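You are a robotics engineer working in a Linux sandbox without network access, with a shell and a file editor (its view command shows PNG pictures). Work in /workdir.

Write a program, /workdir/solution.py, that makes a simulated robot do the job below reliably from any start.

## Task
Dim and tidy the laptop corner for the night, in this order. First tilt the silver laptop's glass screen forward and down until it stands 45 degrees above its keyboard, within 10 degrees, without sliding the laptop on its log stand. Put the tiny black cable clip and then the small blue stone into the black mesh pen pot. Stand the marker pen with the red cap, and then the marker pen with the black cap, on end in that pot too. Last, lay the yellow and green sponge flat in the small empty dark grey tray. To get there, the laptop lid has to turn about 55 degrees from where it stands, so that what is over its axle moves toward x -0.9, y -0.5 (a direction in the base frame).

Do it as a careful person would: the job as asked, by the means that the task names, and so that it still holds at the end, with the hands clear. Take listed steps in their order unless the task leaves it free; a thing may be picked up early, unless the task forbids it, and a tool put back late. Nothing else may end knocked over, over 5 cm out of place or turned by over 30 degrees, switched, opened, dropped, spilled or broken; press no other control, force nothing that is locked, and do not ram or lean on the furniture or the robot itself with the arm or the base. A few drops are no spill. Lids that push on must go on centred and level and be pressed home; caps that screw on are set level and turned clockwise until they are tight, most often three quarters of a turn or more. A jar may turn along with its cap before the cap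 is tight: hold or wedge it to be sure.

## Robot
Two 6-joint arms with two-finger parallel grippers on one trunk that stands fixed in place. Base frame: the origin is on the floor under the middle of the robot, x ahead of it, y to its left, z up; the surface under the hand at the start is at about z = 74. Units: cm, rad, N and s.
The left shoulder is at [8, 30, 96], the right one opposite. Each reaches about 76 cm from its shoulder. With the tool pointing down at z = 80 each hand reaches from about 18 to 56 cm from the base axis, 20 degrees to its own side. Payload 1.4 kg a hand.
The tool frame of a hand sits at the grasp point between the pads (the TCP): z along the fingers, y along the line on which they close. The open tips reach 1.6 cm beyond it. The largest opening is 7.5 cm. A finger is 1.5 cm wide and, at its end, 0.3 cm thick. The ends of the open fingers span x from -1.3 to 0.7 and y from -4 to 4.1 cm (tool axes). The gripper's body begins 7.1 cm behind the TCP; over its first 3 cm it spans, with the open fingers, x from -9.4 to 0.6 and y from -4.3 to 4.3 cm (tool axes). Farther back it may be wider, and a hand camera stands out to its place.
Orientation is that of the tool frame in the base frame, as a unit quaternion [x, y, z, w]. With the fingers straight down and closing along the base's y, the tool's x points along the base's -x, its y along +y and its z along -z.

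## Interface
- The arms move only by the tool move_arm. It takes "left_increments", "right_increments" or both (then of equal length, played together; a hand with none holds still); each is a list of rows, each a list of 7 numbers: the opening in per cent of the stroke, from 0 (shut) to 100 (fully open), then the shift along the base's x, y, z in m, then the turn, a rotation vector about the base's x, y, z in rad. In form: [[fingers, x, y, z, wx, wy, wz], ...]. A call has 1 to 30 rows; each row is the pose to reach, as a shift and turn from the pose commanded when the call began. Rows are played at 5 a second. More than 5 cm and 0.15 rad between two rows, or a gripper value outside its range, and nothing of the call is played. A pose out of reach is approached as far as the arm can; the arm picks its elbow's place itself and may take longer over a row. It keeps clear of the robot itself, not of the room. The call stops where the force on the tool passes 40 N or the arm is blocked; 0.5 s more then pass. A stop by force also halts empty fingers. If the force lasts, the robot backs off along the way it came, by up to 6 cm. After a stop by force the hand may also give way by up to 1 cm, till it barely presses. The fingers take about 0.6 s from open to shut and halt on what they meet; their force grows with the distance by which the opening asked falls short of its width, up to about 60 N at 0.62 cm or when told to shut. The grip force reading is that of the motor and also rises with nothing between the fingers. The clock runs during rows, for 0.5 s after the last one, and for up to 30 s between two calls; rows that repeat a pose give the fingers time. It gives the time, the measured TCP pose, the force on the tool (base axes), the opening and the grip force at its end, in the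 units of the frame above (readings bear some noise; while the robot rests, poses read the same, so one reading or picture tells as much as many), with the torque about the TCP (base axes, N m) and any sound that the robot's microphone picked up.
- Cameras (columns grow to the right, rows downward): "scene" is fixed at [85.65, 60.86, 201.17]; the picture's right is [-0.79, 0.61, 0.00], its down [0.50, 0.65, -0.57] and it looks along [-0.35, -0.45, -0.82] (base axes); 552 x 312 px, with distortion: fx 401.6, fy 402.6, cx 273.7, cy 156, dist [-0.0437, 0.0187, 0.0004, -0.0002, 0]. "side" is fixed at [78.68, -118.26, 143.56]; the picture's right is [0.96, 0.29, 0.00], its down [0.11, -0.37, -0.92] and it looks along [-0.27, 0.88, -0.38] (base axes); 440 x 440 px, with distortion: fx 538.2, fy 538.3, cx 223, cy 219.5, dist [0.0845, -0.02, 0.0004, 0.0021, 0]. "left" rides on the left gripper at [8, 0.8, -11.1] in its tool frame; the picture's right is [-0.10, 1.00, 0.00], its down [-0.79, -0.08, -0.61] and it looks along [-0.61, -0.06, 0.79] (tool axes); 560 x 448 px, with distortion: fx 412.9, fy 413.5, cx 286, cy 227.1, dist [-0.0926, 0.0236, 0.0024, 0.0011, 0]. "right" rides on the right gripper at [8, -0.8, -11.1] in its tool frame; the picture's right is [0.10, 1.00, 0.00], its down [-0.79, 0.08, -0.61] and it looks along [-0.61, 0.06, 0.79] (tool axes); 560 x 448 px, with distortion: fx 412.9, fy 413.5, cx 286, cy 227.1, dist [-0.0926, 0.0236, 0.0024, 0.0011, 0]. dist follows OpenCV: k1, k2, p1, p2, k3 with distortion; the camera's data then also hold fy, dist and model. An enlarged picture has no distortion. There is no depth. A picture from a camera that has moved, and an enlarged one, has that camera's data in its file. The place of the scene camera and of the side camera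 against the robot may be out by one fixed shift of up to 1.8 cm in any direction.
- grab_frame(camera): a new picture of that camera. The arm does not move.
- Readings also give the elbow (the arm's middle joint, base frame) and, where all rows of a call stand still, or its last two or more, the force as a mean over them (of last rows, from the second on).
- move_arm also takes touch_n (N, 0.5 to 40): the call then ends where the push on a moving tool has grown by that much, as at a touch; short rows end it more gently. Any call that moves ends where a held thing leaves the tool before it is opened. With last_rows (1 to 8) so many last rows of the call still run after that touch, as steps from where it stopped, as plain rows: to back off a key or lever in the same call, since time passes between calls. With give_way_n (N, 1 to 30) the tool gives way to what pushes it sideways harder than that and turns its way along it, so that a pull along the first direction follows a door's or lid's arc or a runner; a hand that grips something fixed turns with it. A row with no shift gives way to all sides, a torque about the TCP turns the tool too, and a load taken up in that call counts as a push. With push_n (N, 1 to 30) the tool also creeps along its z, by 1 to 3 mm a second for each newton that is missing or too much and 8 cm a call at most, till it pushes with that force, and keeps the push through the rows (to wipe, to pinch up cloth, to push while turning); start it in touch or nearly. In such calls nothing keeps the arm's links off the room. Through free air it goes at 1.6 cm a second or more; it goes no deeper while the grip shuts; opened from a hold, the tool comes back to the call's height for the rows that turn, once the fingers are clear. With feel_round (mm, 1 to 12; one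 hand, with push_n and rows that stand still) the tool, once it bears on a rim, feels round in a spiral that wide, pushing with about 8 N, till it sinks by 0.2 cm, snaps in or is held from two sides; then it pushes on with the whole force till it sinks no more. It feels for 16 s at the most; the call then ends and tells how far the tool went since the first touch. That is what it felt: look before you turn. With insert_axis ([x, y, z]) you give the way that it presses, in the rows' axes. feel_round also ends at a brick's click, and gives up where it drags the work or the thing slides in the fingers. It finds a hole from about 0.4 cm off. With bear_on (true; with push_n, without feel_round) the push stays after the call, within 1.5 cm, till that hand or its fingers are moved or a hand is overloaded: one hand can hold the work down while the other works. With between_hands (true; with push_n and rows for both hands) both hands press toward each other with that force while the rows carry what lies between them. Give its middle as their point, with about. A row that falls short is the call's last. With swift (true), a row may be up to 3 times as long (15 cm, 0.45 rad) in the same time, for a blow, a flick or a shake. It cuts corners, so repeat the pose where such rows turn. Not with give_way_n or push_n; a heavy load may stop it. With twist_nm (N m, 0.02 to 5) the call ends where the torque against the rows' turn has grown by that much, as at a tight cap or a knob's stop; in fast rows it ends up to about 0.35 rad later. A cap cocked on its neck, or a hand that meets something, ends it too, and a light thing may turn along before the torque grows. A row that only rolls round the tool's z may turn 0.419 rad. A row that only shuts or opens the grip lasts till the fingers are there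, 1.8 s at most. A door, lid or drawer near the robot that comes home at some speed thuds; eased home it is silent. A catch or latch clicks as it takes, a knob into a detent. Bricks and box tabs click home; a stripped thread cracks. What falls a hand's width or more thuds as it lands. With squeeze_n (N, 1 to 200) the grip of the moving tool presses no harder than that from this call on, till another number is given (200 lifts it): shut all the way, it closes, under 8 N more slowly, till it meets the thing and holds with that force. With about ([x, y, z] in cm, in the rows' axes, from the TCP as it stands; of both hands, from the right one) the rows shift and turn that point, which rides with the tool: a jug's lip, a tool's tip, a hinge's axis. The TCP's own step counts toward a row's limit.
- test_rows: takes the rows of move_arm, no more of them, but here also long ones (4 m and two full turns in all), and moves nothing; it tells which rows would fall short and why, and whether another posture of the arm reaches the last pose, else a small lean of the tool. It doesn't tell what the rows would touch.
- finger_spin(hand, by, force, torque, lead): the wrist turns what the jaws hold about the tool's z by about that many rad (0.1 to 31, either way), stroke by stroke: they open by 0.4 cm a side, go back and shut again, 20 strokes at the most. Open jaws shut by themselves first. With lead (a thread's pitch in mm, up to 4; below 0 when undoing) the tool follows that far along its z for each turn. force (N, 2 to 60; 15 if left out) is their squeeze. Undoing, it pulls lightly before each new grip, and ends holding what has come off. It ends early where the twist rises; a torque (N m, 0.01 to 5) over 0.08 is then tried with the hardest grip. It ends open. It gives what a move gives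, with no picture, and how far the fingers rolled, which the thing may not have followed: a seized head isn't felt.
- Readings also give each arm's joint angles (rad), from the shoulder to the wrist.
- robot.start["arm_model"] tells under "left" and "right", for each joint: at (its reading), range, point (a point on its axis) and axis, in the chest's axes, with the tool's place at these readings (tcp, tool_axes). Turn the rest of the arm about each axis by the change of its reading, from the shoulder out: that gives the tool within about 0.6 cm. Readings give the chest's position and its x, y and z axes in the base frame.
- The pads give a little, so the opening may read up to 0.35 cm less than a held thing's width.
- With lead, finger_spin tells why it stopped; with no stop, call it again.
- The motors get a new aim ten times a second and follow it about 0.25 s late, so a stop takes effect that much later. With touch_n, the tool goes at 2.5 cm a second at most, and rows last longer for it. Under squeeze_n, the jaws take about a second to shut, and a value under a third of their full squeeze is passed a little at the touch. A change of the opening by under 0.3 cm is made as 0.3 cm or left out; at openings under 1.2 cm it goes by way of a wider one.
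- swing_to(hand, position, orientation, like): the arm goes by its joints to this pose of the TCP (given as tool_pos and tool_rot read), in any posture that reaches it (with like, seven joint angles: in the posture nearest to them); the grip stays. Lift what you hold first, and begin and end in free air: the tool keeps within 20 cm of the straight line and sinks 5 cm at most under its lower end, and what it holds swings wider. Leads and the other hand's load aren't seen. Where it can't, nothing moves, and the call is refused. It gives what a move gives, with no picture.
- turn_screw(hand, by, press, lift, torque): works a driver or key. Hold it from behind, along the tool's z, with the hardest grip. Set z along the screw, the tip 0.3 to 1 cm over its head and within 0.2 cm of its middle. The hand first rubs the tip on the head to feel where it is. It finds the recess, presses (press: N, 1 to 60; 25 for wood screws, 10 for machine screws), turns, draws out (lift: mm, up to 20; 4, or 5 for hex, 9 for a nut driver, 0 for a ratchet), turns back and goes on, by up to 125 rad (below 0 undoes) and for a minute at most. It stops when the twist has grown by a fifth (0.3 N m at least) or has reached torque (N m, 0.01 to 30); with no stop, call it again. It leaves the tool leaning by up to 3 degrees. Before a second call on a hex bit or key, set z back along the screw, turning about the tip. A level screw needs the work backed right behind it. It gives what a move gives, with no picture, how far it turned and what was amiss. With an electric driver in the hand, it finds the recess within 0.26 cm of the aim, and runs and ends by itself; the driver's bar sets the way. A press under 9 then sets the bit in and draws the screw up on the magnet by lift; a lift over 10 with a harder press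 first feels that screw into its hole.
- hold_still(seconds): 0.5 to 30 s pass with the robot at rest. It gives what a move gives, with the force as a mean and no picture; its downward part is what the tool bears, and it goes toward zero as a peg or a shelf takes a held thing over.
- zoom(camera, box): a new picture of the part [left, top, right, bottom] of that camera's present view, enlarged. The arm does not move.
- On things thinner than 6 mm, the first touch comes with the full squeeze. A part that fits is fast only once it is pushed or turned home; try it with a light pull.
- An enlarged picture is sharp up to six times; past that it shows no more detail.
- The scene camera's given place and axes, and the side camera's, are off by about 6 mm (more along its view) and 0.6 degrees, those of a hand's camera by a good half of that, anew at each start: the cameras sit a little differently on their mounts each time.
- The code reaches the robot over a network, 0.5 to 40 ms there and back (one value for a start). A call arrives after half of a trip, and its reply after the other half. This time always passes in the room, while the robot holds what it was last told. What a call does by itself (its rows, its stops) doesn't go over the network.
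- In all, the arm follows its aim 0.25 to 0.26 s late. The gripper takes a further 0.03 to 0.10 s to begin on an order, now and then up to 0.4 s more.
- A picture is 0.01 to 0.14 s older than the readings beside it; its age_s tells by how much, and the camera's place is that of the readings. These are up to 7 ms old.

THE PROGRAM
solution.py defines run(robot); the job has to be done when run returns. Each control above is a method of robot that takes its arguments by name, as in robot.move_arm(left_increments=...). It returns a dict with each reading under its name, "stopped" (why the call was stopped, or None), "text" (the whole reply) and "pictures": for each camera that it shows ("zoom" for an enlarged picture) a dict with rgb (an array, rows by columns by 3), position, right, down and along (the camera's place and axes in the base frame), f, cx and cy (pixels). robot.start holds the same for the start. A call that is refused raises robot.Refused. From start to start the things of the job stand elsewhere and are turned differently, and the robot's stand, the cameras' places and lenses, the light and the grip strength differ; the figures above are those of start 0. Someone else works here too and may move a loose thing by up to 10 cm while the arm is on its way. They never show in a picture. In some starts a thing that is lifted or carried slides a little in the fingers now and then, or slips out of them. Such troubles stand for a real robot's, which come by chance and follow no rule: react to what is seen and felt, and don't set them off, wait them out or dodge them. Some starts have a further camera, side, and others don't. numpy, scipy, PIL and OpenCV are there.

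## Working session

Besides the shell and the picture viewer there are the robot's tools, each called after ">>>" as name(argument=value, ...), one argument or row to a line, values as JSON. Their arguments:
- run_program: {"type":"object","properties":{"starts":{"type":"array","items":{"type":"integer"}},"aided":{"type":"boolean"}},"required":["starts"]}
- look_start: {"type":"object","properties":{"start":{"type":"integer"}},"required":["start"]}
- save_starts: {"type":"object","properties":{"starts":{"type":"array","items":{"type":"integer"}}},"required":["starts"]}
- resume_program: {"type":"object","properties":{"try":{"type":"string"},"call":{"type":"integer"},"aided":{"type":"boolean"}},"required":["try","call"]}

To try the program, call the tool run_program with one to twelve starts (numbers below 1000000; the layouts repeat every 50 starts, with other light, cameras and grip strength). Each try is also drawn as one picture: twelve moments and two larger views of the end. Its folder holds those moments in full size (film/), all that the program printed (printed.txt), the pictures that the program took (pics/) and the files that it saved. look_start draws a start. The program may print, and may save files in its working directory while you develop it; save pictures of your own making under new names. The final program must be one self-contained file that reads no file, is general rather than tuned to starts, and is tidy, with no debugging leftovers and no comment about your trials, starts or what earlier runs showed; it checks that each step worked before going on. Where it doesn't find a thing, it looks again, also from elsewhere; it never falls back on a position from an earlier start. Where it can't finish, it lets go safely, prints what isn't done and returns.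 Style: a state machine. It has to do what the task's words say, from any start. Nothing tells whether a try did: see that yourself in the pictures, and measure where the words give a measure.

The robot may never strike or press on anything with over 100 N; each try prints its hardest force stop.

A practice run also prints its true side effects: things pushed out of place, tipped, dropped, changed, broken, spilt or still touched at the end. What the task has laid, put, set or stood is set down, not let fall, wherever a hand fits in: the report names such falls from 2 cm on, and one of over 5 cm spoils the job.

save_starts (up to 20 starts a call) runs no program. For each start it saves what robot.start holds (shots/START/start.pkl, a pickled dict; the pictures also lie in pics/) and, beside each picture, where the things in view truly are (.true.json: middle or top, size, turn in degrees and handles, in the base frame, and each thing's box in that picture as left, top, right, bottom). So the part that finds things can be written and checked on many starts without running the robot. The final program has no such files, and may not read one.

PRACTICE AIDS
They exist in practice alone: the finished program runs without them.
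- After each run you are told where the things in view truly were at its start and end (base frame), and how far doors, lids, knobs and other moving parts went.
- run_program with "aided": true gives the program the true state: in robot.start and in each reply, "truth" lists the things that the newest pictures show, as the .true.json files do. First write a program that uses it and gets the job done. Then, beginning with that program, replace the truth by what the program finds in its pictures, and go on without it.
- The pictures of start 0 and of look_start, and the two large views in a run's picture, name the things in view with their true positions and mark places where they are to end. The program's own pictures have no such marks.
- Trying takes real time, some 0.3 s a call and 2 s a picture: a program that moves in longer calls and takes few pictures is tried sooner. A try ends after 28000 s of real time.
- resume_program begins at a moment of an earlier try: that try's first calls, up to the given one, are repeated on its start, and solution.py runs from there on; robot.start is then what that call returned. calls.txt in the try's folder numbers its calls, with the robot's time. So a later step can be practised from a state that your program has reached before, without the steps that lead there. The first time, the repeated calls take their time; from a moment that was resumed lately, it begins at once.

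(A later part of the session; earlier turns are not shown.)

```bash
cd /workdir; cat src/p6_job.py
```

```text
# -------------------------------------------------------------------------------------- job

def stance(x, y, z, heading, tilt):
    return shift(x, y, z) @ pointing(heading, tilt)


def down_to(pose, *heights):
    return [shift(z=height) @ pose for height in (*heights, 0)]


DESK_VIEWS = [stance(*values) for values in (
    (40, -28, 96, 0, 0.4), (40, -24, 100, 1.2, 0.4), (32, -44, 98, 0.8, -0.1), (26, -42, 95, 0.7, 0.3),
    (24, -30, 97, 0.2, 0), (22, -10, 98, 0.3, 0), (30, -22, 100, -0.7, 0.1), (32, -26, 100, -1.1, 0.3))]
FURTHER_DESK_VIEWS = [stance(*values) for values in (
    (46, -42, 96, -0.5, 0.2), (50, -30, 97, 0.3, 0.1), (46, -16, 98, 0.9, 0.1), (32, -8, 96, 1.0, 0.1),
    (26, -20, 94, 0.4, -0.3), (28, -44, 95, -0.8, -0.2))]
LID_VIEWS = {"right": [stance(28, -22, 106, 0.8, 1.1), stance(28, -10, 98, 0.9, 1.2), stance(32, -16, 98, 0.8, 1.2)],
             "left": [stance(32, 32, 98, 0, 1.0), stance(24, 26, 106, 0.4, 0.9), stance(32, 20, 98, 0.4, 1.1)]}
REST = {"right": stance(28, -36, 98, 0, 0.2), "left": stance(24, 48, 98, 0.7, 0.2)}

LID_GOAL, LID_TOLERANCE = 45 * DEG, 6 * DEG
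SQUEEZE = {CLIP: 15, STONE: 25, RED_MARKER: 25, BLACK_MARKER: 25, SPONGE: 2}
GRIP_WIDTH = {CLIP: (1.0, 3.0), STONE: (1.8, 3.8), RED_MARKER: (1.2, 2.3), BLACK_MARKER: (1.2, 2.3), SPONGE: (2.0, 7.0)}
STEPS = {LID: "tilt the laptop's screen to 45 degrees", CLIP: "put the cable clip into the pot",
         STONE: "put the blue stone into the pot", RED_MARKER: "stand the marker with the red cap in the pot",
         BLACK_MARKER: "stand the marker with the black cap in the pot", SPONGE: "lay the sponge in the tray"}
MOST_SETBACKS, MOST_STATES, MOST_PROBES = 8, 70, 5       # for each step
MOST_TIME = 1090.0


class State(Enum):
    SURVEY = auto()
    FIND_LID = auto()
    TILT_LID = auto()
    CHECK_LID = auto()
    SEARCH = auto()
    APPROACH = auto()
    GRASP = auto()
    AIM = auto()
    PUT_IN = auto()
    OFFER = auto()
    STAND = auto()
    LAY = auto()
    SET_DOWN = auto()
    CHECK_POT = auto()
    CHECK_TRAY = auto()
    RECOVER = auto()
    FINISH = auto()
    DONE = auto()


class Job:
    """The state machine. Each state is a method of the same name that returns the next state."""

    def __init__(self, robot):
        self.robot = robot
        self.right, self.left = Arm(robot, "right"), Arm(robot, "left")
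        self.scene = Scene([self.right, self.left])
        self.todo = list(STEPS)
        self.plan = None
        self.hold = None
        self.feet = {}                   # the end that each marker in the pot stands on
        self.lost = set()                # the things that have to be searched for
        self.released = False            # whether the thing was last seen in or over its place ...
        self.gone = False                # ... and has since been looked for all over the desk in vain
        self.watching = False            # whether the left hand has come to look at the pot
        self.setbacks = self.states = self.blind_looks = 0

    def run(self):
        state = State.SURVEY
        while state is not State.DONE:
            self.states += 1
            try:
                state = getattr(self, state.name.lower())()
            except (Setback, self.robot.Refused) as trouble:
                print(f"Setback in {state.name}: {trouble}")
                self.setbacks += 1
                state = State.DONE if state is State.FINISH else State.RECOVER
            for view in self.scene.views:
                view.maps.clear()
            spent = self.setbacks > MOST_SETBACKS or self.states > MOST_STATES or self.right.time > MOST_TIME
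            if spent and state is not State.DONE:
                state = State.FINISH
        for kind in self.todo:
            print(f"Not done: {STEPS[kind]}.")

    # Helpers

    @property
    def kind(self):
        return self.todo[0]

    @property
    def target(self):
        return TRAY if self.kind is SPONGE else POT

    @property
    def load(self):
        return self.hold.parts() if self.hold else ()

    def step_done(self):
        print(f"Done: {STEPS[self.todo.pop(0)]}.")
        self.released = self.gone = False
        self.lost.clear()
        self.setbacks = self.states = self.blind_looks = 0
        return State.APPROACH if self.todo else State.FINISH

    def lose(self, kind):
        self.lost.add(kind)
        return Setback(f"the {kind.name} is not where it was")

    def room(self, arm, *ignore):
        return Room(self.scene, arm, self.hold if arm is self.right else None, ignore)

    def go(self, arm, pose, *ignore):
        goal = arm.solve(pose)
        if goal is None:
            raise Setback("a pose is out of reach")
        arm.follow(self.room(arm, *ignore).route(goal, max(arm.width, arm.opening)))

    def look(self, arm):
        picture = self.robot.grab_frame(camera=arm.side)["pictures"][arm.side]
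        return View(arm, picture, self.load if arm is self.right else ())

    def tour(self, arm, poses):
        """Pictures from those of the poses that are clear, one after the other."""
        for pose in poses:
            if self.room(arm).gap([pose], arm.width) > 1.5:
                self.go(arm, pose)
                yield self.look(arm)

    def sight(self, kind):
        """Takes a picture, brings the scene up to date with it and returns a thing as it lies from the hand."""
        view = self.look(self.right)
        sighting = self.scene.observe(view, kind)
        if sighting:
            view.play[:] = 0
            view.reset()
            fit(sighting, [view], NEARBY)
        return sighting

    def inspect(self, kind):
        """Two pictures of the pot or the tray from different sides."""
        self.right.opening = STROKE
        poses = viewpoints(self.room(self.right, kind if kind is TRAY else None), self.scene.things[kind], STROKE)
        views = list(self.tour(self.right, poses[:2]))
        if not views:
            raise Setback(f"the {kind.name} can't be looked at")
        return views

    def watch(self):
        """Takes the pot's place and the held marker's pose from the left hand's camera."""
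        arm, scene, tool = self.left, self.scene, self.right.tool()
        if not self.watching:
            poses = watchpoints(self.room(arm), tool, self.hold)
            if not poses:
                raise Setback("the left hand has no view of the pot")
            arm.opening = STROKE
            self.go(arm, poses[3 * self.blind_looks % len(poses)])
        view = self.look(arm)
        if not self.watching:
            self.watching = True
            scene.align(view)
            view.play[:] = 0
            view.reset()
        for part in hand_parts(self.right.width):
            view.hide(apply(tool, part))
        pot = scene.things[POT].copy()
        quality = fit_rim(pot, [view], 3.0)
        print("pot", round(quality, 2), pot.state[:3] - scene.things[POT].state[:3], end=" ")
        hold = find_held(view, tool, self.hold)
        if hold is None or quality < 0.7 * SURE:
            self.blind_looks += 1
            raise Setback("the left camera does not show the marker over the pot")
        self.hold, scene.things[POT] = hold, pot

    def park(self):
        if self.watching:
            self.go(self.left, REST["left"])
            self.watching = False

    def way_in(self):
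        """The poses that take the held marker along the planned way."""
        middle = self.scene.things[POT].state[:3]
        return [standing_pose(self.hold, self.plan.heading, middle + foot, lean) for foot, lean in self.plan.way]

    def let_go(self, opening, retreat):
        """Opens the fingers where they are and withdraws them by this vector."""
        self.right.grip(opening)
        self.hold = None
        self.right.slide(shift(*retreat) @ self.right.tool(), pace=1.5)

    def let_go_of_sponge(self):
        """A fingertip that rubs up the sponge's side catches in it. So the hand begins to rise, which makes
        it swerve a little, before the fingers open."""
        self.right.slide(shift(z=0.9) @ self.right.tool(), pace=0.5)
        self.let_go(STROKE, 2.8 * UP)

    # The lid

    def survey(self):
        self.left.opening = 0
        self.left.slide(placed(self.left.tool(), np.array([26, self.left.tool()[1, 3], 95])))
        self.scene.survey(list(self.tour(self.right, DESK_VIEWS)))
        return State.FIND_LID

    def find_lid(self):
        for arm in (self.right, self.left):
            arm.opening = 0
            sightings = (self.scene.find_lid(view) for view in self.tour(arm, LID_VIEWS[arm.side]))
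            if not list(islice(filter(None, sightings), 2)):
                raise Setback(f"the {arm.side} camera does not show the laptop's screen")
        return State.TILT_LID

    def tilt_lid(self):
        arm, lid = self.left, self.scene.things[LID]
        poses = plan_tilting(self.room(arm, LID), lid, LID_GOAL + DEG)
        if poses is None:
            raise Setback("the lid is out of reach")
        self.go(arm, poses[0])
        arm.slide(poses[0], within=0.7)
        if arm.lower(poses[1], within=0.7) > 1.5:
            raise Setback("the fingers did not get behind the lid")
        try:
            arm.follow([arm.solve(pose) for pose in poses[2:-1]], pace=1.0)
        finally:
            edge = apply(arm.tool(), HOOK) - lid.state[:3]
            self.scene.things[LID] = Thing(LID, np.r_[lid.state[:4], np.arctan2(edge[2], edge @ toward(lid.state[3]))])
        arm.slide(poses[-1])
        self.go(arm, REST["left"])
        return State.CHECK_LID

    def check_lid(self):
        angles = (self.scene.measure_lid(view) for view in self.tour(self.right, LID_VIEWS["right"][::-1]))
        angle = next(filter(None, angles), None)
        if angle is None:
            raise Setback("the laptop's screen does not show")
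        print(f"The screen stands at {angle / DEG:.0f} degrees.")
        if angle > LID_GOAL + LID_TOLERANCE:
            raise Setback("the lid is not yet far enough down")
        return self.step_done() if angle > LID_GOAL - 10 * DEG else State.FINISH

    # Taking a thing

    def search(self):
        """Looks over the desk, near the hand first, till it has found what is lost."""
        arm, scene, views = self.right, self.scene, []
        self.lost |= {POT, TRAY, POT if self.hold else self.kind} - scene.things.keys()
        if not self.hold:
            arm.opening = STROKE
        hidden = hand_mask(arm, arm.opening, self.load)
        near = np.r_[ring(4, 6, DESK), ring(10, 12, DESK)] + arm.tool()[:3, 3] * [1, 1, 0]
        poses = sorted(DESK_VIEWS, key=lambda pose: -share_in_view(arm, pose, hidden, near))
        for view in self.tour(arm, poses + FURTHER_DESK_VIEWS):
            scene.observe(view)
            views.append(view)
            if len(views) % 2 == 0:
                self.lost = scene.renew(self.lost, views)
                if not self.lost:
                    return State.AIM if self.hold else State.APPROACH
        if self.lost == {self.kind} and self.released and self.target is POT:
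            self.gone = True
            return State.CHECK_POT
        self.setbacks += 3
        raise Setback("not to be found: " + ", ".join(kind.name for kind in self.lost))

    def approach(self):
        arm, kind = self.right, self.kind
        if not {kind, POT, TRAY} <= self.scene.things.keys():
            return State.SEARCH
        thing = self.scene.things[kind].copy()
        plan = self.plan = plan_grasp(self.scene, arm, thing)[0]
        if plan is None:
            self.lost.add(kind)
            raise Setback(f"there is no way to take the {kind.name}")
        arm.opening = plan.opening
        grip = invert(thing.pose) @ plan.pose
        for pose in (*viewpoints(self.room(arm, kind), thing, plan.opening, like=plan.pose)[:1], None):
            self.go(arm, shift(z=HOVER) @ plan.pose if pose is None else pose)
            sighting = self.sight(kind)
            if sighting is None:
                self.scene.failures.append(plan.pose)
                raise self.lose(kind)
            if sighting.distance(thing) > 1.2:
                return State.APPROACH
            sighting.state[2] = thing.state[2]
            if kind is STONE:
                sighting.state[3] = thing.state[3]
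            plan.pose = sighting.pose @ grip
        return State.GRASP

    def grasp(self):
        arm, plan, kind = self.right, self.plan, self.kind
        if arm.descend(down_to(plan.pose, 4.0, 2.2)) > 0.8:
            self.scene.failures.append(plan.pose)
            raise Setback(f"the fingers did not get round the {kind.name}")
        missed = invert(arm.tool()) @ plan.pose
        arm.grip(0, squeeze_n=SQUEEZE[kind])
        narrowest, widest = GRIP_WIDTH[kind]
        if not narrowest < arm.width < widest:
            arm.grip(plan.opening)
            raise Setback(f"the fingers missed the {kind.name}")
        self.hold = Hold(kind, missed @ plan.hold.pose, plan.hold.foot, arm.width)
        self.released = False
        del self.scene.things[kind]
        arm.slide(shift(z=HOVER) @ plan.pose, pace=1.5)
        return State.AIM

    # Placing it

    def aim(self):
        """Makes sure where the pot or the tray is."""
        arm, target = self.right, self.scene.things[self.target]
        plan = plan_placing(self.scene, arm, self.hold)
        if plan is None:
            return State.SET_DOWN
        like = plan.pose if self.kind is SPONGE else None
        poses = viewpoints(self.room(arm, self.target if like is not None else None), target, arm.width, self.load, like)
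        for pose in poses[:2]:
            self.go(arm, pose)
            sighting = self.sight(self.target)
            if sighting:
                self.scene.things[self.target] = resting(self.target, sighting.pose)
                return State.LAY if self.kind is SPONGE else State.OFFER if self.kind in MARKERS else State.PUT_IN
        raise self.lose(self.target)

    def put_in(self):
        arm, pot = self.right, self.scene.things[POT].copy()
        plan = plan_placing(self.scene, arm, self.hold)
        if plan is None:
            return State.SET_DOWN
        above = (DESK + POT_HEIGHT + 3 - apply(plan.pose, (0, 0, TIP))[2]) * UP
        self.go(arm, shift(*above) @ plan.pose)
        self.released = True
        sighting = self.sight(POT)
        if sighting is None and self.setbacks == 0 or sighting and sighting.distance(pot) > 1.5:
            raise Setback("the pot does not show under the hand")
        pose = shift(*((sighting or pot).state - pot.state)[:2]) @ plan.pose
        if arm.descend(down_to(pose, above[2] - 1.3, above[2] - 2.6), within=0.5) >= 1.0 or arm.width < self.hold.width - 0.6:
            self.scene.failures.append(pose)
            raise Setback(f"the {self.kind.name} did not get into the pot")
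        self.let_go(plan.opening, above)
        arm.grip(0)
        if arm.width > 0.5:
            self.hold = replace(self.plan.hold, width=arm.width)
            raise Setback(f"the {self.kind.name} stayed in the fingers")
        return State.CHECK_POT

    def offer(self):
        """Holds the marker over the pot, till the left camera shows it there as planned."""
        plan = self.plan = plan_placing(self.scene, self.right, self.hold)
        if plan is None:
            return State.SET_DOWN
        planned = self.way_in()[0]
        self.go(self.right, planned)
        self.released = True
        self.watch()
        way = self.way_in()
        clear = self.room(self.right).gap(way, plan.opening, landing=True) > 0
        return State.STAND if clear and np.linalg.norm(difference(planned, way[0])) < 1.2 else State.OFFER

    def stand(self):
        arm, scene, plan = self.right, self.scene, self.plan
        *way, inward, upright = self.way_in()
        arm.slide(way[1])
        arm.descend(way[2:], within=0.9)
        short = (arm.tool() - way[-1])[2, 3]
        print("short", round(short, 2), "spot", plan.way[-3][0], "lean", plan.way[-1][1], "score", round(plan.score, 1))
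        if short > 3.2 or short > 1.0 and len(scene.blocked) < MOST_PROBES:
            arm.slide(way[0], pace=2.0)
            if short > 3.2:
                scene.failures.append(plan.pose)
                raise Setback(f"the {self.kind.name} did not get into the pot")
            scene.blocked.append(plan.way[-3][0][:2])
            return State.OFFER
        arm.slide(inward, within=0.4, pace=0.8)
        arm.lower(upright, within=0.4)
        self.feet[self.kind] = self.hold.foot
        ends = apply(arm.tool(), self.hold.ends())
        print("ends", (ends - scene.things[POT].state[:3]).ravel())
        scene.standing[self.kind] = np.linspace(*ends, 18) - scene.things[POT].state[:3]
        scene.make_way(plan.way[-1][0][:2])
        self.let_go(plan.opening, (ends[1] - ends[0]) * 0.45)
        self.park()
        return State.CHECK_POT

    def lay(self):
        arm = self.right
        plan = plan_placing(self.scene, arm, self.hold)
        if plan is None:
            return State.SET_DOWN
        self.go(arm, shift(z=HOVER) @ plan.pose, TRAY)
        if arm.descend(down_to(plan.pose, 4.4, 3.0, 1.7), within=0.3) > 0.7:
            raise Setback("the sponge did not get into the tray")
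        hold, seated = self.hold, arm.tool()
        self.let_go_of_sponge()
        sponge = search_tray([self.look(arm)], self.scene.things[TRAY])
        if sponge and sponge.state[2] > DESK + TRAY_FLOOR + 1.5:
            arm.slide(seated, pace=1.5)
            self.hold = hold
            raise Setback("the sponge hangs on a finger")
        arm.slide(shift(z=HOVER) @ seated)
        return State.CHECK_TRAY

    def set_down(self):
        """Puts the held thing on a bare part of the desk, where it can be taken in a better way."""
        arm, hold = self.right, self.hold
        self.park()
        plans = plan_setting_down(self.room(arm), hold)
        if not plans:
            raise Setback("there is no bare place on the desk")
        rests = [(plan, resting(hold.kind, plan.pose @ hold.pose)) for plan in plans]
        handy = (rest for rest in rests if plan_grasp(self.scene, arm, rest[1])[1])
        plan, thing = next(handy, rests[0])
        self.go(arm, shift(z=HOVER) @ plan.pose)
        arm.descend(down_to(plan.pose, 3.5, 1.5), within=0.3)
        if hold.kind is SPONGE:
            self.let_go_of_sponge()
        else:
            self.let_go(plan.opening, HOVER * UP)
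        self.scene.things[hold.kind] = thing
        return State.APPROACH

    # Checks

    def check_pot(self):
        scene, kind, views = self.scene, self.kind, self.inspect(POT)
        pot = scene.things[POT].copy()
        if fit(pot, views, NEARBY) < 0.8 * SURE:
            raise self.lose(POT)
        scene.things[POT] = pot.copy()
        if kind in MARKERS:
            for marker, foot in self.feet.items():
                quality, points = search_standing(marker, foot, views, pot)
                print("standing", marker.name, round(quality, 2), points[[0, -1]] - pot.state[:3])
                if quality > 0.45:
                    scene.standing[marker] = points - pot.state[:3]
                    for view in views:
                        view.hide((points[:, None] + disc(0.6, 0, 0)).reshape(-1, 3))
            inside = kind in self.feet and quality > 0.45
        else:
            scene.lying = search_pot_floor(views, pot, kind is STONE)
            print("lying", {k.name: v for k, v in scene.lying.items()})
            inside = kind in scene.lying
        for view in views:
            view.hide(apply(pot.pose, POT.points))
        if not (inside and kind in MARKERS) and scene.find(kind, views):
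            raise Setback(f"the {kind.name} lies beside the pot")
        return self.step_done() if inside or self.gone else State.SEARCH

    def check_tray(self):
        views, tray = self.inspect(TRAY), self.scene.things[TRAY].copy()
        sponge = search_tray(views, tray)
        if sponge is None:
            raise Setback("the sponge does not show in the tray")
        bulk = apply(sponge.pose, LAID_SPONGES[-1].points)
        for view in views:
            view.hide(bulk)
        refine(tray, views, (12, 7, 4), NEARBY)
        corners = np.abs(apply(invert(tray.pose), bulk)[:, :2])
        print("sponge", corners.max(axis=0), tray.state - self.scene.things[TRAY].state)
        if abs(sponge.state[4]) < 0.1 and np.all(corners < np.array(TRAY_INSIDE) / 2 + 0.5):
            return self.step_done()
        self.scene.things[SPONGE] = Thing(SPONGE, (*sponge.state[:3], sponge.state[3] - np.pi / 2, 0), "not sponge")
        self.setbacks += 1
        return State.APPROACH

    # Setbacks and the end

    def recover(self):
        """Lifts the hands clear and takes stock."""
        for arm in (self.left, self.right):
            if self.room(arm).clearance(arm.joints, arm.width) < 1.0:
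                arm.slide(shift(z=HOVER) @ arm.tool(), pace=2.0)
        self.park()
        if self.kind is LID:
            if LID not in self.scene.things or self.scene.things[LID].state[4] > 80 * DEG:
                return State.FIND_LID
            self.go(self.left, REST["left"])
            return State.TILT_LID if self.scene.things[LID].state[4] > LID_GOAL + LID_TOLERANCE else State.CHECK_LID
        if self.hold:
            self.right.grip(0, squeeze_n=SQUEEZE[self.kind])
            if self.right.width < GRIP_WIDTH[self.kind][0]:
                self.hold = None
        if self.lost or not (self.hold or self.kind in self.scene.things):
            return State.SEARCH
        return State.AIM if self.hold else State.APPROACH

    def finish(self):
        if self.hold:
            self.set_down()
        for arm in (self.right, self.left):
            self.go(arm, REST[arm.side])
        return State.DONE


def run(robot):
    cv2.setNumThreads(1)
    Job(robot).run()
```

```bash
cd /workdir; cat src/p3_vision.py
```

```text
# ----------------------------------------------------------------------------------- things

@dataclass(frozen=True, eq=False)
class Part:
    """A convex part of a thing."""
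    points: np.ndarray
    colour: str                      # the map that shows its inside ...
    cue: str = "light"               # ... and the one that rises across its outline
    say: float = 1.0                 # its weight in the thing's match


@dataclass(frozen=True, eq=False)
class Kind:
    """What a thing looks like, in its own axes; its plainest part comes first."""
    name: str
    parts: tuple
    size: tuple
    yaws: int = 1                    # how many directions are tried in a search ...
    period: float = np.pi            # ... over this angle, after which it looks the same

    @property
    def points(self):
        return np.vstack([part.points for part in self.parts])


MARKER_AXIS, MARKER_END, MARKER_RADIUS = 0.9, 6.72, 0.95
POT_RADIUS, POT_WALL, POT_FLOOR, POT_RIM, POT_HEIGHT = 4.05, 0.22, 0.4, 9.15, 9.8
TRAY_FLOOR, TRAY_INSIDE = 0.3, (12.0, 7.6)
LID_LENGTH, LID_WIDTH, HINGE_HEIGHT = 22.2, 33.0, 84.7
SCREEN_BOTTOM, SCREEN_TOP, SCREEN_WIDTH = 2.0, 21.6, 32.1
PAGE_BOTTOM, PAGE_TOP = 2.6, 19.9                         # the white page on the screen
BARREL = rod(-6.03, 1.92, 0.84, MARKER_AXIS)


def marker_kind(name, colour):
    """A marker lies along x with its cap ahead; a plug of the cap's colour ends its white barrel."""
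    parts = (Part(rod(1.95, 6.66, MARKER_RADIUS, MARKER_AXIS), colour, "blue light"),
             Part(rod(-MARKER_END, -6.03, 0.8, MARKER_AXIS), colour, "blue light", say=0.3),
             Part(BARREL, "white", "tone", say=0.7))
    return Kind(name, parts, (13.5, 1.9, 1.85), yaws=48, period=2 * np.pi)


CLIP = Kind("cable clip", (Part(slab(2.1, 1.5, 0.3, 0.2, 1.05, x=0.05), "black"),
                           Part(slab(0.45, 1.36, 0.2, 1.05, 2.1, x=0.8), "black", say=0.5)),
            (2.2, 1.6, 2.3), yaws=12, period=2 * np.pi)
PEBBLE = np.r_[slab(3.3, 2.6, 1.25, 0.5, 1.6), slab(2.7, 2.0, 0.95, 0.05, 2.2)]
STONE = Kind("blue stone", (Part(PEBBLE, "blue", "red light"),), (3.4, 2.8, 2.4), yaws=6)
RED_MARKER = marker_kind("marker with the red cap", "red")
BLACK_MARKER = marker_kind("marker with the black cap", "black")
MARKERS = (RED_MARKER, BLACK_MARKER)
SPONGE = Kind("sponge", (Part(slab(9.5, 6.5, 0.8, 0.1, 3.0), "sponge", "blue light"),), (9.5, 6.5, 3.2), yaws=12)
# The sponge in the tray, by its green pad or else by its bulk. Here x runs across it, so a side on the rim raises x.
LAID_SPONGES = [Kind("sponge", (Part(slab(6.5, 9.5, 0.8, bottom, 3.1), colour, "not " + colour),), (6.5, 9.5, 3.2))
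                for bottom, colour in ((2.55, "green"), (0.1, "sponge"))]
TRAY = Kind("tray", (Part(slab(12.9, 8.4, 0.75, 0.1, 1.4), "grey"),), (12.9, 8.4, 1.5), yaws=18)
POT = Kind("pen pot", (Part(disc(POT_RADIUS, 0.0, 0.9), "mesh"), Part(disc(POT_RADIUS, POT_RIM, POT_HEIGHT), "mesh")),
           (8.1, 8.1, POT_HEIGHT))
# The lid's axes: x from the hinge to the top edge, y along the hinge, z out of its back.
SCREEN = np.array(list(product((SCREEN_BOTTOM, SCREEN_TOP), (-SCREEN_WIDTH / 2, SCREEN_WIDTH / 2), (0.0,))))
LID = Kind("laptop lid", (Part(SCREEN, "glow", "gloom"),), (LID_LENGTH, LID_WIDTH, 0.5))
DESK_KINDS = (POT, SPONGE, TRAY, RED_MARKER, BLACK_MARKER, STONE, CLIP)

# How far the five numbers of a thing's state may be from where they were first thought to be.
ON_DESK = np.array([30.0, 30.0, 0.03, 1.0, 1e-3])
ON_STAND = np.array([30.0, 30.0, 0.3, 1.0, 1.0])


def thing_pose(state):
    """A thing's pose from its x, y, z, its yaw and the angle by which its x axis is raised."""
    return shift(*state[:3]) @ turn(z=state[3]) @ turn(y=-state[4])


@dataclass(eq=False)
class Thing:
    """A thing at one place. When it has moved, a new Thing takes over."""
    kind: Kind
    state: np.ndarray
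    cue: str = None                  # what shows its outline where it does not lie on the bare desk

    def __post_init__(self):
        self.state = np.array(self.state, float)
        self.leeway = ON_STAND if self.kind is LID else ON_DESK
        self.expected = np.r_[self.state[:2], HINGE_HEIGHT if self.kind is LID else DESK, self.state[3:]]

    @property
    def pose(self):
        return thing_pose(self.state)

    @property
    def motion(self):
        """How it shifts and turns with each number of its state (6 x 5)."""
        motion = np.eye(6, 5)
        motion[3:, 3:] = np.c_[UP, toward(self.state[3] - np.pi / 2)]
        return motion

    def copy(self):
        return replace(self)

    def distance(self, other):
        return np.linalg.norm(self.state[:2] - other.state[:2])

    def resembles(self, other):
        """Whether this may be the other, seen by a camera whose place is only roughly known."""
        turned = wrapped(self.state[3] - other.state[3], self.kind.period)
        return self.distance(other) < 6 and (abs(turned) < 0.4 or self.kind is STONE)

    def covers(self, point, margin):
        return np.all(np.abs(apply(invert(self.pose), point)[:2]) < np.array(self.kind.size[:2]) / 2 + margin)


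@dataclass
class Outline:
    """Points of a thing, in its axes, with the edges that a picture shows for them."""
    points: np.ndarray
    normals: np.ndarray
    pixels: np.ndarray
    parts: np.ndarray                # the part that each point belongs to
    tried: np.ndarray                # for each part, how many points were in view
    shown: float                     # the share of the whole outline that is in view


# --------------------------------------------------------------------------------- pictures

CELL = 0.3
MAP_X, MAP_Y = np.meshgrid(12 + CELL * np.arange(216), -66 + CELL * np.arange(270))
EDGE_NOISE = 2.0


def cells_at(points):
    return (points[:, :2] - [MAP_X[0, 0], MAP_Y[0, 0]]) / CELL


def ramp(values, low, high):
    return np.clip((np.float32(values) - low) / (high - low), 0, 1)


def sample(image, pixels, outside=0):
    """The image's values at these pixels (an array of any shape that ends in column, row)."""
    flat = np.clip(pixels.reshape(len(pixels), -1, 2), -9, 9999).astype(np.float32)
    values = cv2.remap(image, flat[..., 0], flat[..., 1], cv2.INTER_LINEAR, borderValue=outside)
    return values.reshape(pixels.shape[:-1] + image.shape[2:])


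def slope(image):
    smooth = cv2.GaussianBlur(image, (0, 0), 1.2)
    return np.dstack([cv2.Sobel(smooth, -1, *order) / 8 for order in ((1, 0), (0, 1))])


def hull(pixels):
    return cv2.convexHull(np.clip(pixels, -5000, 5000).astype(np.float32))


def round_brush(radius):
    return cv2.getStructuringElement(cv2.MORPH_ELLIPSE, (2 * radius + 1,) * 2)


def project(lens, camera, points):
    local = apply(invert(camera), points)
    return local[..., :2] / np.maximum(local[..., 2:], 1.0) * lens.diagonal()[:2] + lens[:2, 2]


def along_hull(points, pixels):
    """Evenly spread points on the outline of a convex part, and the outline's normals there."""
    start = cv2.convexHull(pixels.astype(np.float32), returnPoints=False)[:, 0]
    end = np.roll(start, -1)
    sides = pixels[end] - pixels[start]
    lengths = np.linalg.norm(sides, axis=1) + 1e-6
    way = np.r_[0, np.cumsum(lengths)]
    count = int(np.clip(way[-1] / 6, 14, 100))
    spots = (np.arange(count) + 0.5) * way[-1] / count
    side = np.searchsorted(way, spots) - 1
    share = ((spots - way[side]) / lengths[side])[:, None]
    normals = sides[side, ::-1] * [1, -1] / lengths[side, None]
    return points[start[side]] * (1 - share) + points[end[side]] * share, normals


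def silhouette(arm, camera, parts, margin):
    """The pixels that these convex parts cover, with a margin."""
    mask = np.zeros(arm.picture_size, np.uint8)
    for part in parts:
        cv2.fillConvexPoly(mask, hull(project(arm.lens, camera, part)).astype(np.int32), 1)
    return cv2.dilate(mask, round_brush(margin)).astype(np.float32)


def hand_parts(width):
    """The fingers and the gripper's body as convex parts in tool axes."""
    fingers = [[(x, side * (width / 2 + y), z) for z, edge, thick in pair
                for x in (edge, FINGER_EDGE) for y in (0, thick)]
               for side in (-1, 1) for pair in zip(FINGER, FINGER[1:])]
    return [*fingers, list(product((-9.7, FINGER_EDGE), (-6, 6), (-5.9, -8)))]


def hand_mask(arm, width, load=()):
    """The pixels that the hand and its load (convex parts in tool axes) may hide."""
    mask = silhouette(arm, arm.camera_mount(), (*hand_parts(width), *load), int(6 + 30 * arm.mount_leeway))
    mask[:3] = mask[-3:] = mask[:, :3] = mask[:, -3:] = 1
    return mask


class View:
    """A picture of a hand's camera, with its colours taken relative to the desk's."""

    def __init__(self, arm, picture, load=()):
        self.arm, self.joints, self.width, self.load = arm, arm.joints, arm.width, load
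        self.play = np.zeros(6)
        self.outlines = {}
        self.maps = {}
        self.reset()
        rgb = cv2.undistort(picture["rgb"], arm.lens, np.array(picture.get("dist", np.zeros(5)), float))
        self.rgb = cv2.GaussianBlur(rgb, (0, 0), 1.0)
        self.desk_colour = arm.desk_colour = self.find_desk_colour()

    def reset(self):
        """Takes the camera's place and the hidden pixels from the arm's present calibration."""
        values = np.r_[self.arm.errors, self.play]
        self.camera, self.motion = self.locate(values), derivative(self.locate, values)
        self.hidden = hand_mask(self.arm, self.width, self.load)

    def locate(self, values):
        errors, play = values[:ARM_ERRORS], values[ARM_ERRORS:]
        return self.arm.tool(self.joints, play, errors) @ self.arm.camera_mount(errors)

    def hide(self, points):
        self.hidden = np.maximum(self.hidden, silhouette(self.arm, self.camera, [points], 5))

    def project(self, points):
        return project(self.arm.lens, self.camera, points)

    def rays(self, pixels):
        return np.c_[pixels, np.ones(len(pixels))] @ np.linalg.inv(self.arm.lens).T @ self.camera[:3, :3].T

    def find_desk_colour(self):
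        rows, columns = 4 * np.array(np.nonzero(self.hidden[::4, ::4] == 0))
        rays = self.rays(np.c_[columns, rows])
        spots = self.camera[:3, 3] + rays * (DESK - self.camera[2, 3]) / np.minimum(rays[:, 2:], -0.01)
        on_desk = (spots[:, 0] > 18) & (spots[:, 0] < 64) & (np.abs(spots[:, 1] + 25) < 32)
        if on_desk.sum() < 1500:
            return self.arm.desk_colour
        colours = self.rgb[rows[on_desk], columns[on_desk]].astype(float)
        brightness = colours[:, 2]
        return np.median(colours[brightness >= 0.8 * np.percentile(brightness, 80)], axis=0) + 1

    def map(self, name):
        """For each pixel, from 0 to 1, how well it has the named colour or quality."""
        if name not in self.maps:
            red, green, blue = cv2.split((self.rgb / self.desk_colour + 0.02).astype(np.float32))
            neutral = ramp(green / blue, 1.45, 1.25) * ramp(red / green, 1.6, 1.35)
            recipes = {
                "light": lambda: (red + green + blue) / 3,
                "red light": lambda: red,
                "blue light": lambda: blue,
                "gloom": lambda: ramp(self.rgb[..., 2], 150, 0),
                "glow": lambda: ramp(self.rgb.min(axis=2), 170, 220),
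                "tone": lambda: np.log(self.rgb.astype(np.float32) + 12),
                "slope": lambda: slope(np.log(red + green + blue + 0.1)),
                "red": lambda: ramp(red / green, 1.4, 1.9) * ramp(green / blue, 1.6, 1.3) * ramp(red, .2, .35),
                "green": lambda: ramp(green / red, 1.1, 1.35) * ramp(green / blue, 0.95, 1.1),
                "not green": lambda: 1 - self.map("green"),
                "yellow": lambda: ramp(green / blue, 1.25, 1.45) * ramp(red / green, 1.55, 1.35) * ramp(blue, .6, .45),
                "sponge": lambda: np.maximum(self.map("green"), self.map("yellow")),
                "not sponge": lambda: 1 - self.map("sponge"),
                "white": lambda: ramp(blue, .4, .6),
                "blueness": lambda: np.log(cv2.blur(blue, (5, 5)) / cv2.blur(red, (5, 5))),
                "grey": lambda: ramp(np.maximum(red, green), .68, .5) * neutral,
                "black": lambda: ramp(np.maximum(red, green), .55, .35) * neutral,
                "mesh": lambda: ramp(cv2.blur(green, (7, 7)), .8, .6),
                "blue": lambda: ramp(green, .65, .45) * ramp(blue / red, 1.0, 1.25),
                "desk": lambda: ramp(blue, .42, .58) * ramp(blue, 1.5, 1.3) * ramp(red / blue, 1.6, 1.35),
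            }
            self.maps[name] = recipes[name]()
        return self.maps[name]

    def outline(self, thing, reach):
        """Looks for an edge within `reach` pixels of each of many points round a thing."""
        pose, parts = thing.pose, thing.kind.parts
        projected = [self.project(apply(pose, part.points)) for part in parts]
        hulls = [hull(pixels) for pixels in projected]
        depths = [np.linalg.norm(apply(pose, part.points.mean(axis=0)) - self.camera[:3, 3]) for part in parts]
        pieces, tried, total = [], np.zeros(len(parts)), 0
        for index, part in enumerate(parts):
            points, normals = along_hull(part.points, projected[index])
            pixels = self.project(apply(pose, points))
            covers = [cover for other, cover, depth in zip(parts, hulls, depths)
                      if other is not part and (other.colour == part.colour or depth < depths[index])]
            bare = np.array([all(cv2.pointPolygonTest(cover, pixel, True) < 1.5 for cover in covers)
                             for pixel in pixels.tolist()])
            offsets, found, in_view = self.edges(thing.cue or part.cue, pixels, normals, reach)
            found, in_view = found & bare, in_view & bare
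            pieces.append((points[found], normals[found], (pixels + offsets[:, None] * normals)[found],
                           np.full(found.sum(), index)))
            tried[index], total = in_view.sum(), total + bare.sum()
        return Outline(*map(np.concatenate, zip(*pieces)), tried, tried.sum() / max(total, 1))

    def edges(self, cue, pixels, normals, reach):
        """Along each normal: where the cue rises most, whether that is an edge, whether in view."""
        across = np.arange(-reach - 3, reach + 3.1, 0.5)
        along = np.arange(-2, 3)[:, None] * (normals[:, ::-1] * [1, -1])[:, None, None]
        grid = pixels[:, None, None] + across[:, None, None] * normals[:, None, None] + along
        profile = sample(self.map(cue), grid).mean(axis=2)
        hidden = sample(self.hidden, grid, outside=1).max(axis=2) > 0
        middle, each = len(across) // 2, np.arange(len(pixels))
        shown = ~hidden[:, middle - 6:middle + 7].any(axis=1)
        inner, outer, across = profile[:, :-8], profile[:, 8:], across[4:-4]
        if cue == "tone":
            rise = np.linalg.norm(outer - inner, axis=2)
        else:
            rise = (outer - inner) * (inner < 0.55) / (profile.max(axis=1, keepdims=True) + 0.1)
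< truncated lines 308-326 >
    def rim_bands(self, place, offsets):
        """For a pot at each offset from a place: how many short arcs of its rim show as a plain band
        between two edges, and how many are in view."""
        rings = place + np.array([ring(radius, 120, z) for radius in (POT_RADIUS, POT_RADIUS - POT_WALL)
                                  for z in (POT_RIM, POT_HEIGHT)])
        pixels = self.project(rings)
        normals = np.gradient(pixels.mean(axis=0), axis=0)[:, ::-1] * [1, -1]
        normals /= np.linalg.norm(normals, axis=1, keepdims=True) + 1e-6
        order = (pixels * normals).sum(axis=2).argsort(axis=0)
        at = self.project(rings[order[[0, -1]], np.arange(120)] + offsets[:, None, None])
        arcs = (len(offsets), 2, -1, 5)
        shown = (sample(self.hidden, at, outside=1) == 0).reshape(arcs).all(axis=(1, 3))
        rise = (sample(self.map("slope"), at) * normals).sum(axis=3).reshape(arcs).mean(axis=3)
        band = sample(self.map("light"), at.mean(axis=1)).reshape(len(offsets), -1, 5)
        plain = ramp(band.max(axis=2), 0.8, 0.5) * ramp(band.std(axis=2), 0.08, 0.03)
        return (np.tanh(np.abs(rise) / 0.04).prod(axis=1) * plain * shown).sum(axis=1), shown.sum(axis=1)

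    def colours(self, thing):
        """How well points inside a thing's plainest part, where they are in view, have its colour."""
        part = thing.kind.parts[0]
        pixels = self.project(apply(thing.pose, part.points))
        inner = pixels.mean(axis=0) + np.array([.2, .45, .7])[:, None, None] * (pixels - pixels.mean(axis=0))
        return sample(self.map(part.colour), inner)[sample(self.hidden, inner, outside=1) == 0]

    def spill(self, thing):
        """How well points just outside a thing, where they are in view, have its colour."""
        points = apply(thing.pose, thing.kind.points)
        edge, normals = along_hull(points, self.project(points))
        scale = self.arm.lens[0, 0] / np.linalg.norm(thing.state[:3] - self.camera[:3, 3])
        around = self.project(edge) + 0.7 * scale * normals
        return sample(self.map(thing.kind.parts[0].colour), around)[sample(self.hidden, around, outside=1) == 0]

    def sees(self, thing):
        """The share of a thing's corners that lie in the clear part of the picture."""
        corners = apply(thing.pose, thing.kind.points)
        return np.mean(sample(self.hidden, self.project(corners), outside=1) == 0)


def weights(errors, scale):
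    """Weights that give little say to edges which lie far off."""
    return 1 / (1 + (errors / scale) ** 2) / EDGE_NOISE ** 2


def refine(thing, views, reaches, leeway):
    """Moves a thing, within a leeway round where it is, till its outline fits these pictures."""
    start = thing.state.copy()
    for reach in reaches:
        outlines = [view.outline(thing, reach) for view in views]
        for _ in range(3):
            matrix, pull = np.diag(leeway ** -2.0), (thing.state - start) / leeway ** 2
            for view, outline in zip(views, outlines):
                errors, rows, _ = view.misfit(outline, thing)
                weighted = rows.T * weights(errors, max(reach / 3, 1))
                matrix, pull = matrix + weighted @ rows, pull + weighted @ errors
            thing.state -= np.linalg.solve(matrix, pull)
    return thing


def edge_match(thing, views):
    """From 0 to 1, how well these pictures bear out a thing's edges."""
    count = len(thing.kind.parts)
    support, tried, shown = np.zeros(count), np.zeros(count), 0.0
    for view in views:
        outline = view.outline(thing, 4)
        scale = view.arm.lens[0, 0] / np.linalg.norm(thing.state[:3] - view.camera[:3, 3])
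        near = np.exp(-(view.misfit(outline, thing)[0] / max(0.15 * scale, 2.2)) ** 4)
        support += np.bincount(outline.parts, near, count)
        tried += outline.tried
        shown += outline.shown
    say = np.minimum(tried, 8) * [part.say for part in thing.kind.parts]
    return (support / np.maximum(tried, 1)) @ say / max(say.sum(), 1) * min(1.0, shown + 0.45)


def match(thing, views):
    """From 0 to 1, how well these pictures bear out a thing's edges and colour."""
    colours = np.concatenate([view.colours(thing) for view in views])
    quality = edge_match(thing, views) * (min(1.0, colours.mean() / 0.6) if len(colours) >= 8 else 0.65)
    if thing.kind in (CLIP, STONE):
        quality *= 1 - np.clip(2.5 * np.concatenate([view.spill(thing) for view in views] + [[0.0]]).mean() - 0.1, 0, 1)
    return quality


def fit_rim(pot, views, span, lift=0.0):
    """Moves the pot, by up to `span` sideways and `lift` up or down, to where these pictures show its
    rim best, and tells from 0 to 1 how well they show it there."""
    for step in (0.16, 0.05):
        level, upright = (step * np.arange(-round(limit / step), round(limit / step) + 1) for limit in (span, lift))
        offsets = np.array(list(product(level, level, upright)))
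        bands, shown = np.sum([view.rim_bands(pot.state[:3], offsets) for view in views], axis=0)
        quality = bands / (0.8 * shown + 2)
        pot.state[:3] += offsets[quality.argmax()]
        span, lift = 0.2, min(lift, 0.15)
    return quality.max()


def fit(thing, views, leeway):
    """Moves a thing to where these pictures show it, near where it is, and tells how well they show it."""
    if thing.kind is POT:
        return fit_rim(thing, views, 1.8, min(2 * leeway[2], 0.8))
    return match(refine(thing, views, (12, 7, 4), leeway), views)


def from_above(views, colour, height):
    """For each view, a colour laid on a level plane in the cells of the desk's map, and where it shows."""
    cells = np.dstack([MAP_X, MAP_Y, np.full(MAP_X.shape, height)])
    pixels = [view.project(cells) for view in views]
    return (np.array([sample(view.map(colour), at) for view, at in zip(views, pixels)]),
            np.array([1 - sample(view.hidden, at, outside=1) for view, at in zip(views, pixels)]))


def evidence(views, colour, height):
    """For each cell of the map, from -1 to 1, whether the views agree that it has this colour."""
    values, shown = from_above(views, colour, height)
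    return ((2 * values - 1) * shown).sum(axis=0) / np.maximum(shown.sum(axis=0), 1)


@lru_cache(maxsize=None)
def footprint(kind, yaw):
    """The spectrum of a filter that gives 1 where a thing lies on the map with bare desk round it."""
    middle = np.array(MAP_X.shape[::-1]) // 2
    kernel = np.zeros(MAP_X.shape, np.float32)
    for part, weight in zip(kind.parts, (0.7, 0.3) if kind in MARKERS else (1.0,)):
        inside = np.zeros(kernel.shape, np.uint8)
        corners = hull(apply(turn(z=yaw), part.points)[:, :2] / CELL + middle)
        cv2.fillConvexPoly(inside, (corners * 16).astype(np.int32), 1, shift=4)
        distance = cv2.distanceTransform(1 - inside, cv2.DIST_L2, 3) * CELL
        around = (distance > 0.5) & (distance < 1.3)
        kernel += weight * (inside / inside.sum() - around / around.sum()) / 2
    return fft.rfft2(fft.ifftshift(kernel)).conj()


def search(kind, views, most=5):
    """The places on the desk where these pictures may show a thing, as (match, Thing), the best first."""
    body = kind.parts[0]
    levels = (0.5, 4.5, 8.5) if kind is POT else (body.points[:, 2].mean(),)
    seen = fft.rfft2(np.min([evidence(views, body.colour, DESK + level) for level in levels], axis=0))
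    yaws = np.arange(kind.yaws) * kind.period / kind.yaws
    scores = np.array([fft.irfft2(seen * footprint(kind, yaw)) for yaw in yaws])
    best, finds = scores.max(axis=0), []
    for _ in range(most):
        cell = np.unravel_index(best.argmax(), best.shape)
        if best[cell] < 0.3:
            break
        best[np.hypot(MAP_X - MAP_X[cell], MAP_Y - MAP_Y[cell]) < 0.6 * kind.size[1] + 1] = 0
        yaw = yaws[scores[:, cell[0], cell[1]].argmax()]
        seeds = [Thing(kind, (MAP_X[cell], MAP_Y[cell], DESK, yaw + extra, 0))
                 for extra in np.arange(0, kind.period - 0.1, np.pi / 2 if kind is CLIP else np.pi)]
        useful = sorted(views, key=lambda view: -view.sees(seeds[0]))[:5]
        leeway = np.array([1.0, 1.0, 0.6 if len(views) == 1 else 0.1, 0.4, 1e-3])
        options = [(fit(seed, useful, leeway), seed) for seed in seeds]
        finds.append(max(options, key=lambda option: option[0]))
    return sorted(finds, key=lambda find: -find[0])


def search_lid(view):
    """The lid whose lit screen fits this picture best, and how well. The camera is turned to agree with it."""
    lit = ((view.map("glow") > 0.5) & (view.hidden == 0)).astype(np.uint8)
    border = cv2.dilate(view.hidden, round_brush(3))
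    middle = np.array([PAGE_TOP + PAGE_BOTTOM, 0]) / 2
    half = np.array([PAGE_TOP - PAGE_BOTTOM, SCREEN_WIDTH]) / 2
    camera, finds = view.camera, [(0.0, None, view.camera)]

    def off_the_page(values, rays):
        back = invert(thing_pose(values))
        eye, slant = apply(back, camera[:3, 3]), rays @ (back @ turn(*values[5:]))[:3, :3].T
        depth = -eye[2] / slant[:, 2]
        beyond = (np.abs(eye[:2] + depth[:, None] * slant[:, :2] - middle) - half).max(axis=1)
        return np.r_[beyond * 50 / np.abs(depth), 3 * (values[2] - HINGE_HEIGHT), 4 * values[5:]]

    for contour in cv2.findContours(lit, cv2.RETR_EXTERNAL, cv2.CHAIN_APPROX_NONE)[0]:
        view.camera, area, pixels = camera, cv2.contourArea(contour), contour[::4, 0].astype(float)
        rays, ray = view.rays(pixels[sample(border, pixels) == 0]), view.rays(pixels.mean(axis=0)[None])[0]
        if area < 4000 or len(rays) < 30:
            continue
        centre = camera[:3, 3] + ray * view.arm.lens[0, 0] * np.sqrt(3 * half.prod() / area)
        for angle, slant in product((50 * DEG, 100 * DEG), (-0.5, 0.0, 0.5)):
            yaw = np.arctan2(-ray[1], -ray[0]) + slant
            hinge = centre - middle[0] * np.cos(angle) * toward(yaw)
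            values = least_squares(off_the_page, (*hinge[:2], HINGE_HEIGHT, yaw, angle, 0, 0), args=(rays,),
                                   loss="soft_l1", f_scale=0.3, max_nfev=40).x
            values[3:5] %= 2 * np.pi
            if 0.2 < values[4] < 2.3 and np.linalg.norm(values[5:]) < 0.25:
                view.camera = moved(camera, np.r_[0, 0, 0, values[5:], 0])
                lid = refine(Thing(LID, values[:5]), [view], (12, 7, 4), np.array([3, 3, 1.5, 0.2, 0.2]))
                finds.append((match(lid, [view]), lid, view.camera))
    quality, lid, view.camera = max(finds, key=lambda find: find[0])
    return quality, lid


def search_pot_floor(views, pot, stone_is_in):
    """Where the clip and the stone show on the pot's floor, as seen from its middle."""
    spots = np.array([spot for spot in product(np.arange(-2.6, 2.7, 0.2), repeat=2) if np.hypot(*spot) < 2.7])
    patch = np.r_[disc(1.0, 0, 0)[:32:4], disc(0.5, 0, 0)[:32:4]]

    def relative(colour, radius, height):
        points = pot.state[:3] + np.c_[spots, np.full(len(spots), POT_FLOOR + height)][:, None] + radius * patch
        values = [sample(view.map(colour), view.project(points)).mean(axis=1) for view in views]
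        return np.mean(values, axis=0)

    found, light = {}, relative("light", 0.85, 0.0)
    if stone_is_in:
        blueness = relative("blueness", 1.4, 1.3)
        if blueness.max() - np.percentile(blueness, 25) > 0.1:
            found[STONE] = spots[blueness.argmax()]
    clear = np.linalg.norm(spots - found.get(STONE, 99), axis=1) > 2.5
    if light[clear].min() < 0.85 * np.median(light):
        found[CLIP] = spots[clear][light[clear].argmin()]
    return found


def search_standing(kind, foot_end, views, pot):
    """How well these pictures show a marker that stands in the pot, and points along its axis."""
    feet = np.array([foot for foot in product(*[np.arange(-3, 3.1, 0.5)] * 2, (0, 1.2, 2.4)) if np.hypot(*foot[:2]) < 3.1])
    feet = feet + POT_FLOOR * UP
    rests = np.r_[ring(2.9, 36, POT_HEIGHT), ring(1.9, 12, POT_HEIGHT), ring(0.8, 5, POT_HEIGHT)]
    axes = (rests - feet[:, None]).reshape(-1, 1, 3)
    axes /= np.linalg.norm(axes, axis=2, keepdims=True)
    along = np.linspace(0.4, 2 * MARKER_END - 0.4, 18)
    points = pot.state[:3] + np.repeat(feet, len(rests), axis=0)[:, None] + along[:, None] * axes
    coloured = np.abs(foot_end * (MARKER_END - along) + 2) > 4
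    total, seen = 0, 0
    for view in views:
        across = np.cross(axes, points[:, :1] - view.camera[:3, 3])
        across /= np.linalg.norm(across, axis=2, keepdims=True)
        pixels = [view.project(points + offset * across) for offset in (-0.5, 0.5, -1.25, 1.25)]
        inside = [np.where(coloured, sample(view.map(kind.parts[0].colour), at), sample(view.map("white"), at))
                  for at in pixels[:2]]
        tones = [sample(view.map("tone"), at) for at in pixels]
        steps = [np.tanh(np.linalg.norm(tones[side] - tones[side + 2], axis=2) / 0.5) for side in (0, 1)]
        shown = sample(view.hidden, pixels[0], outside=1) == 0
        total += (np.minimum(*inside) * (steps[0] + steps[1]) / 2 * shown).sum(axis=1)
        seen += shown.sum(axis=1)
    quality = total / np.maximum(seen, 0.6 * len(along) * len(views))
    return quality.max(), points[quality.argmax()]


def search_tray(views, tray):
    """The sponge in or over the tray, as one of LAID_SPONGES, or None."""
    for kind in LAID_SPONGES:
        seeds = [Thing(kind, (*apply(tray.pose, (x, y, TRAY_FLOOR + z)), tray.state[3] + np.pi / 2, 0))
                 for x, y, z in product((0, -1.5, 1.5), (0, -1, 1), (0, 2.5))]
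        quality, sponge = max(((fit(seed, views, np.array([1, 1, 1, 0.2, 0.3])), seed) for seed in seeds),
                              key=lambda find: find[0])
        print("laid", round(quality, 2), sponge.state - tray.state, end=" ")
        if quality > SURE:
            return sponge
    return None


def find_fingertips(views):
    """Corrects a camera's place on its hand by where these pictures show the open fingers' tips."""
    arm = views[0].arm
    brightest = np.sort([view.map("light") for view in views], axis=0)[-2]
    tips = np.array([(FINGER_EDGE, side * (views[0].width / 2 + 0.23), TIP) for side in (-1, 1)])
    seen = []
    for guess in project(arm.lens, arm.mount, tips).astype(int):
        left, top = guess - 50
        _, labels = cv2.connectedComponents((brightest[top:top + 100, left:left + 100] < 0.6).astype(np.uint8))
        rows, columns = np.nonzero(labels == np.bincount(labels[-1], labels[-1] > 0).argmax())
        if not 5 < rows.min() < 90 or columns[rows < rows.min() + 10].std() > 5:
            return
        seen.append((left + columns[rows < rows.min() + 3].mean(), top + rows.min() - 0.5))
    offset = least_squares(lambda by: (project(arm.lens, shift(*by) @ arm.mount, tips) - seen).ravel(),
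                           np.zeros(3)).x
    if np.linalg.norm(offset) < 2:
        arm.mount, arm.mount_leeway = shift(*offset) @ arm.mount, 0.1
        for view in views:
            view.reset()
```

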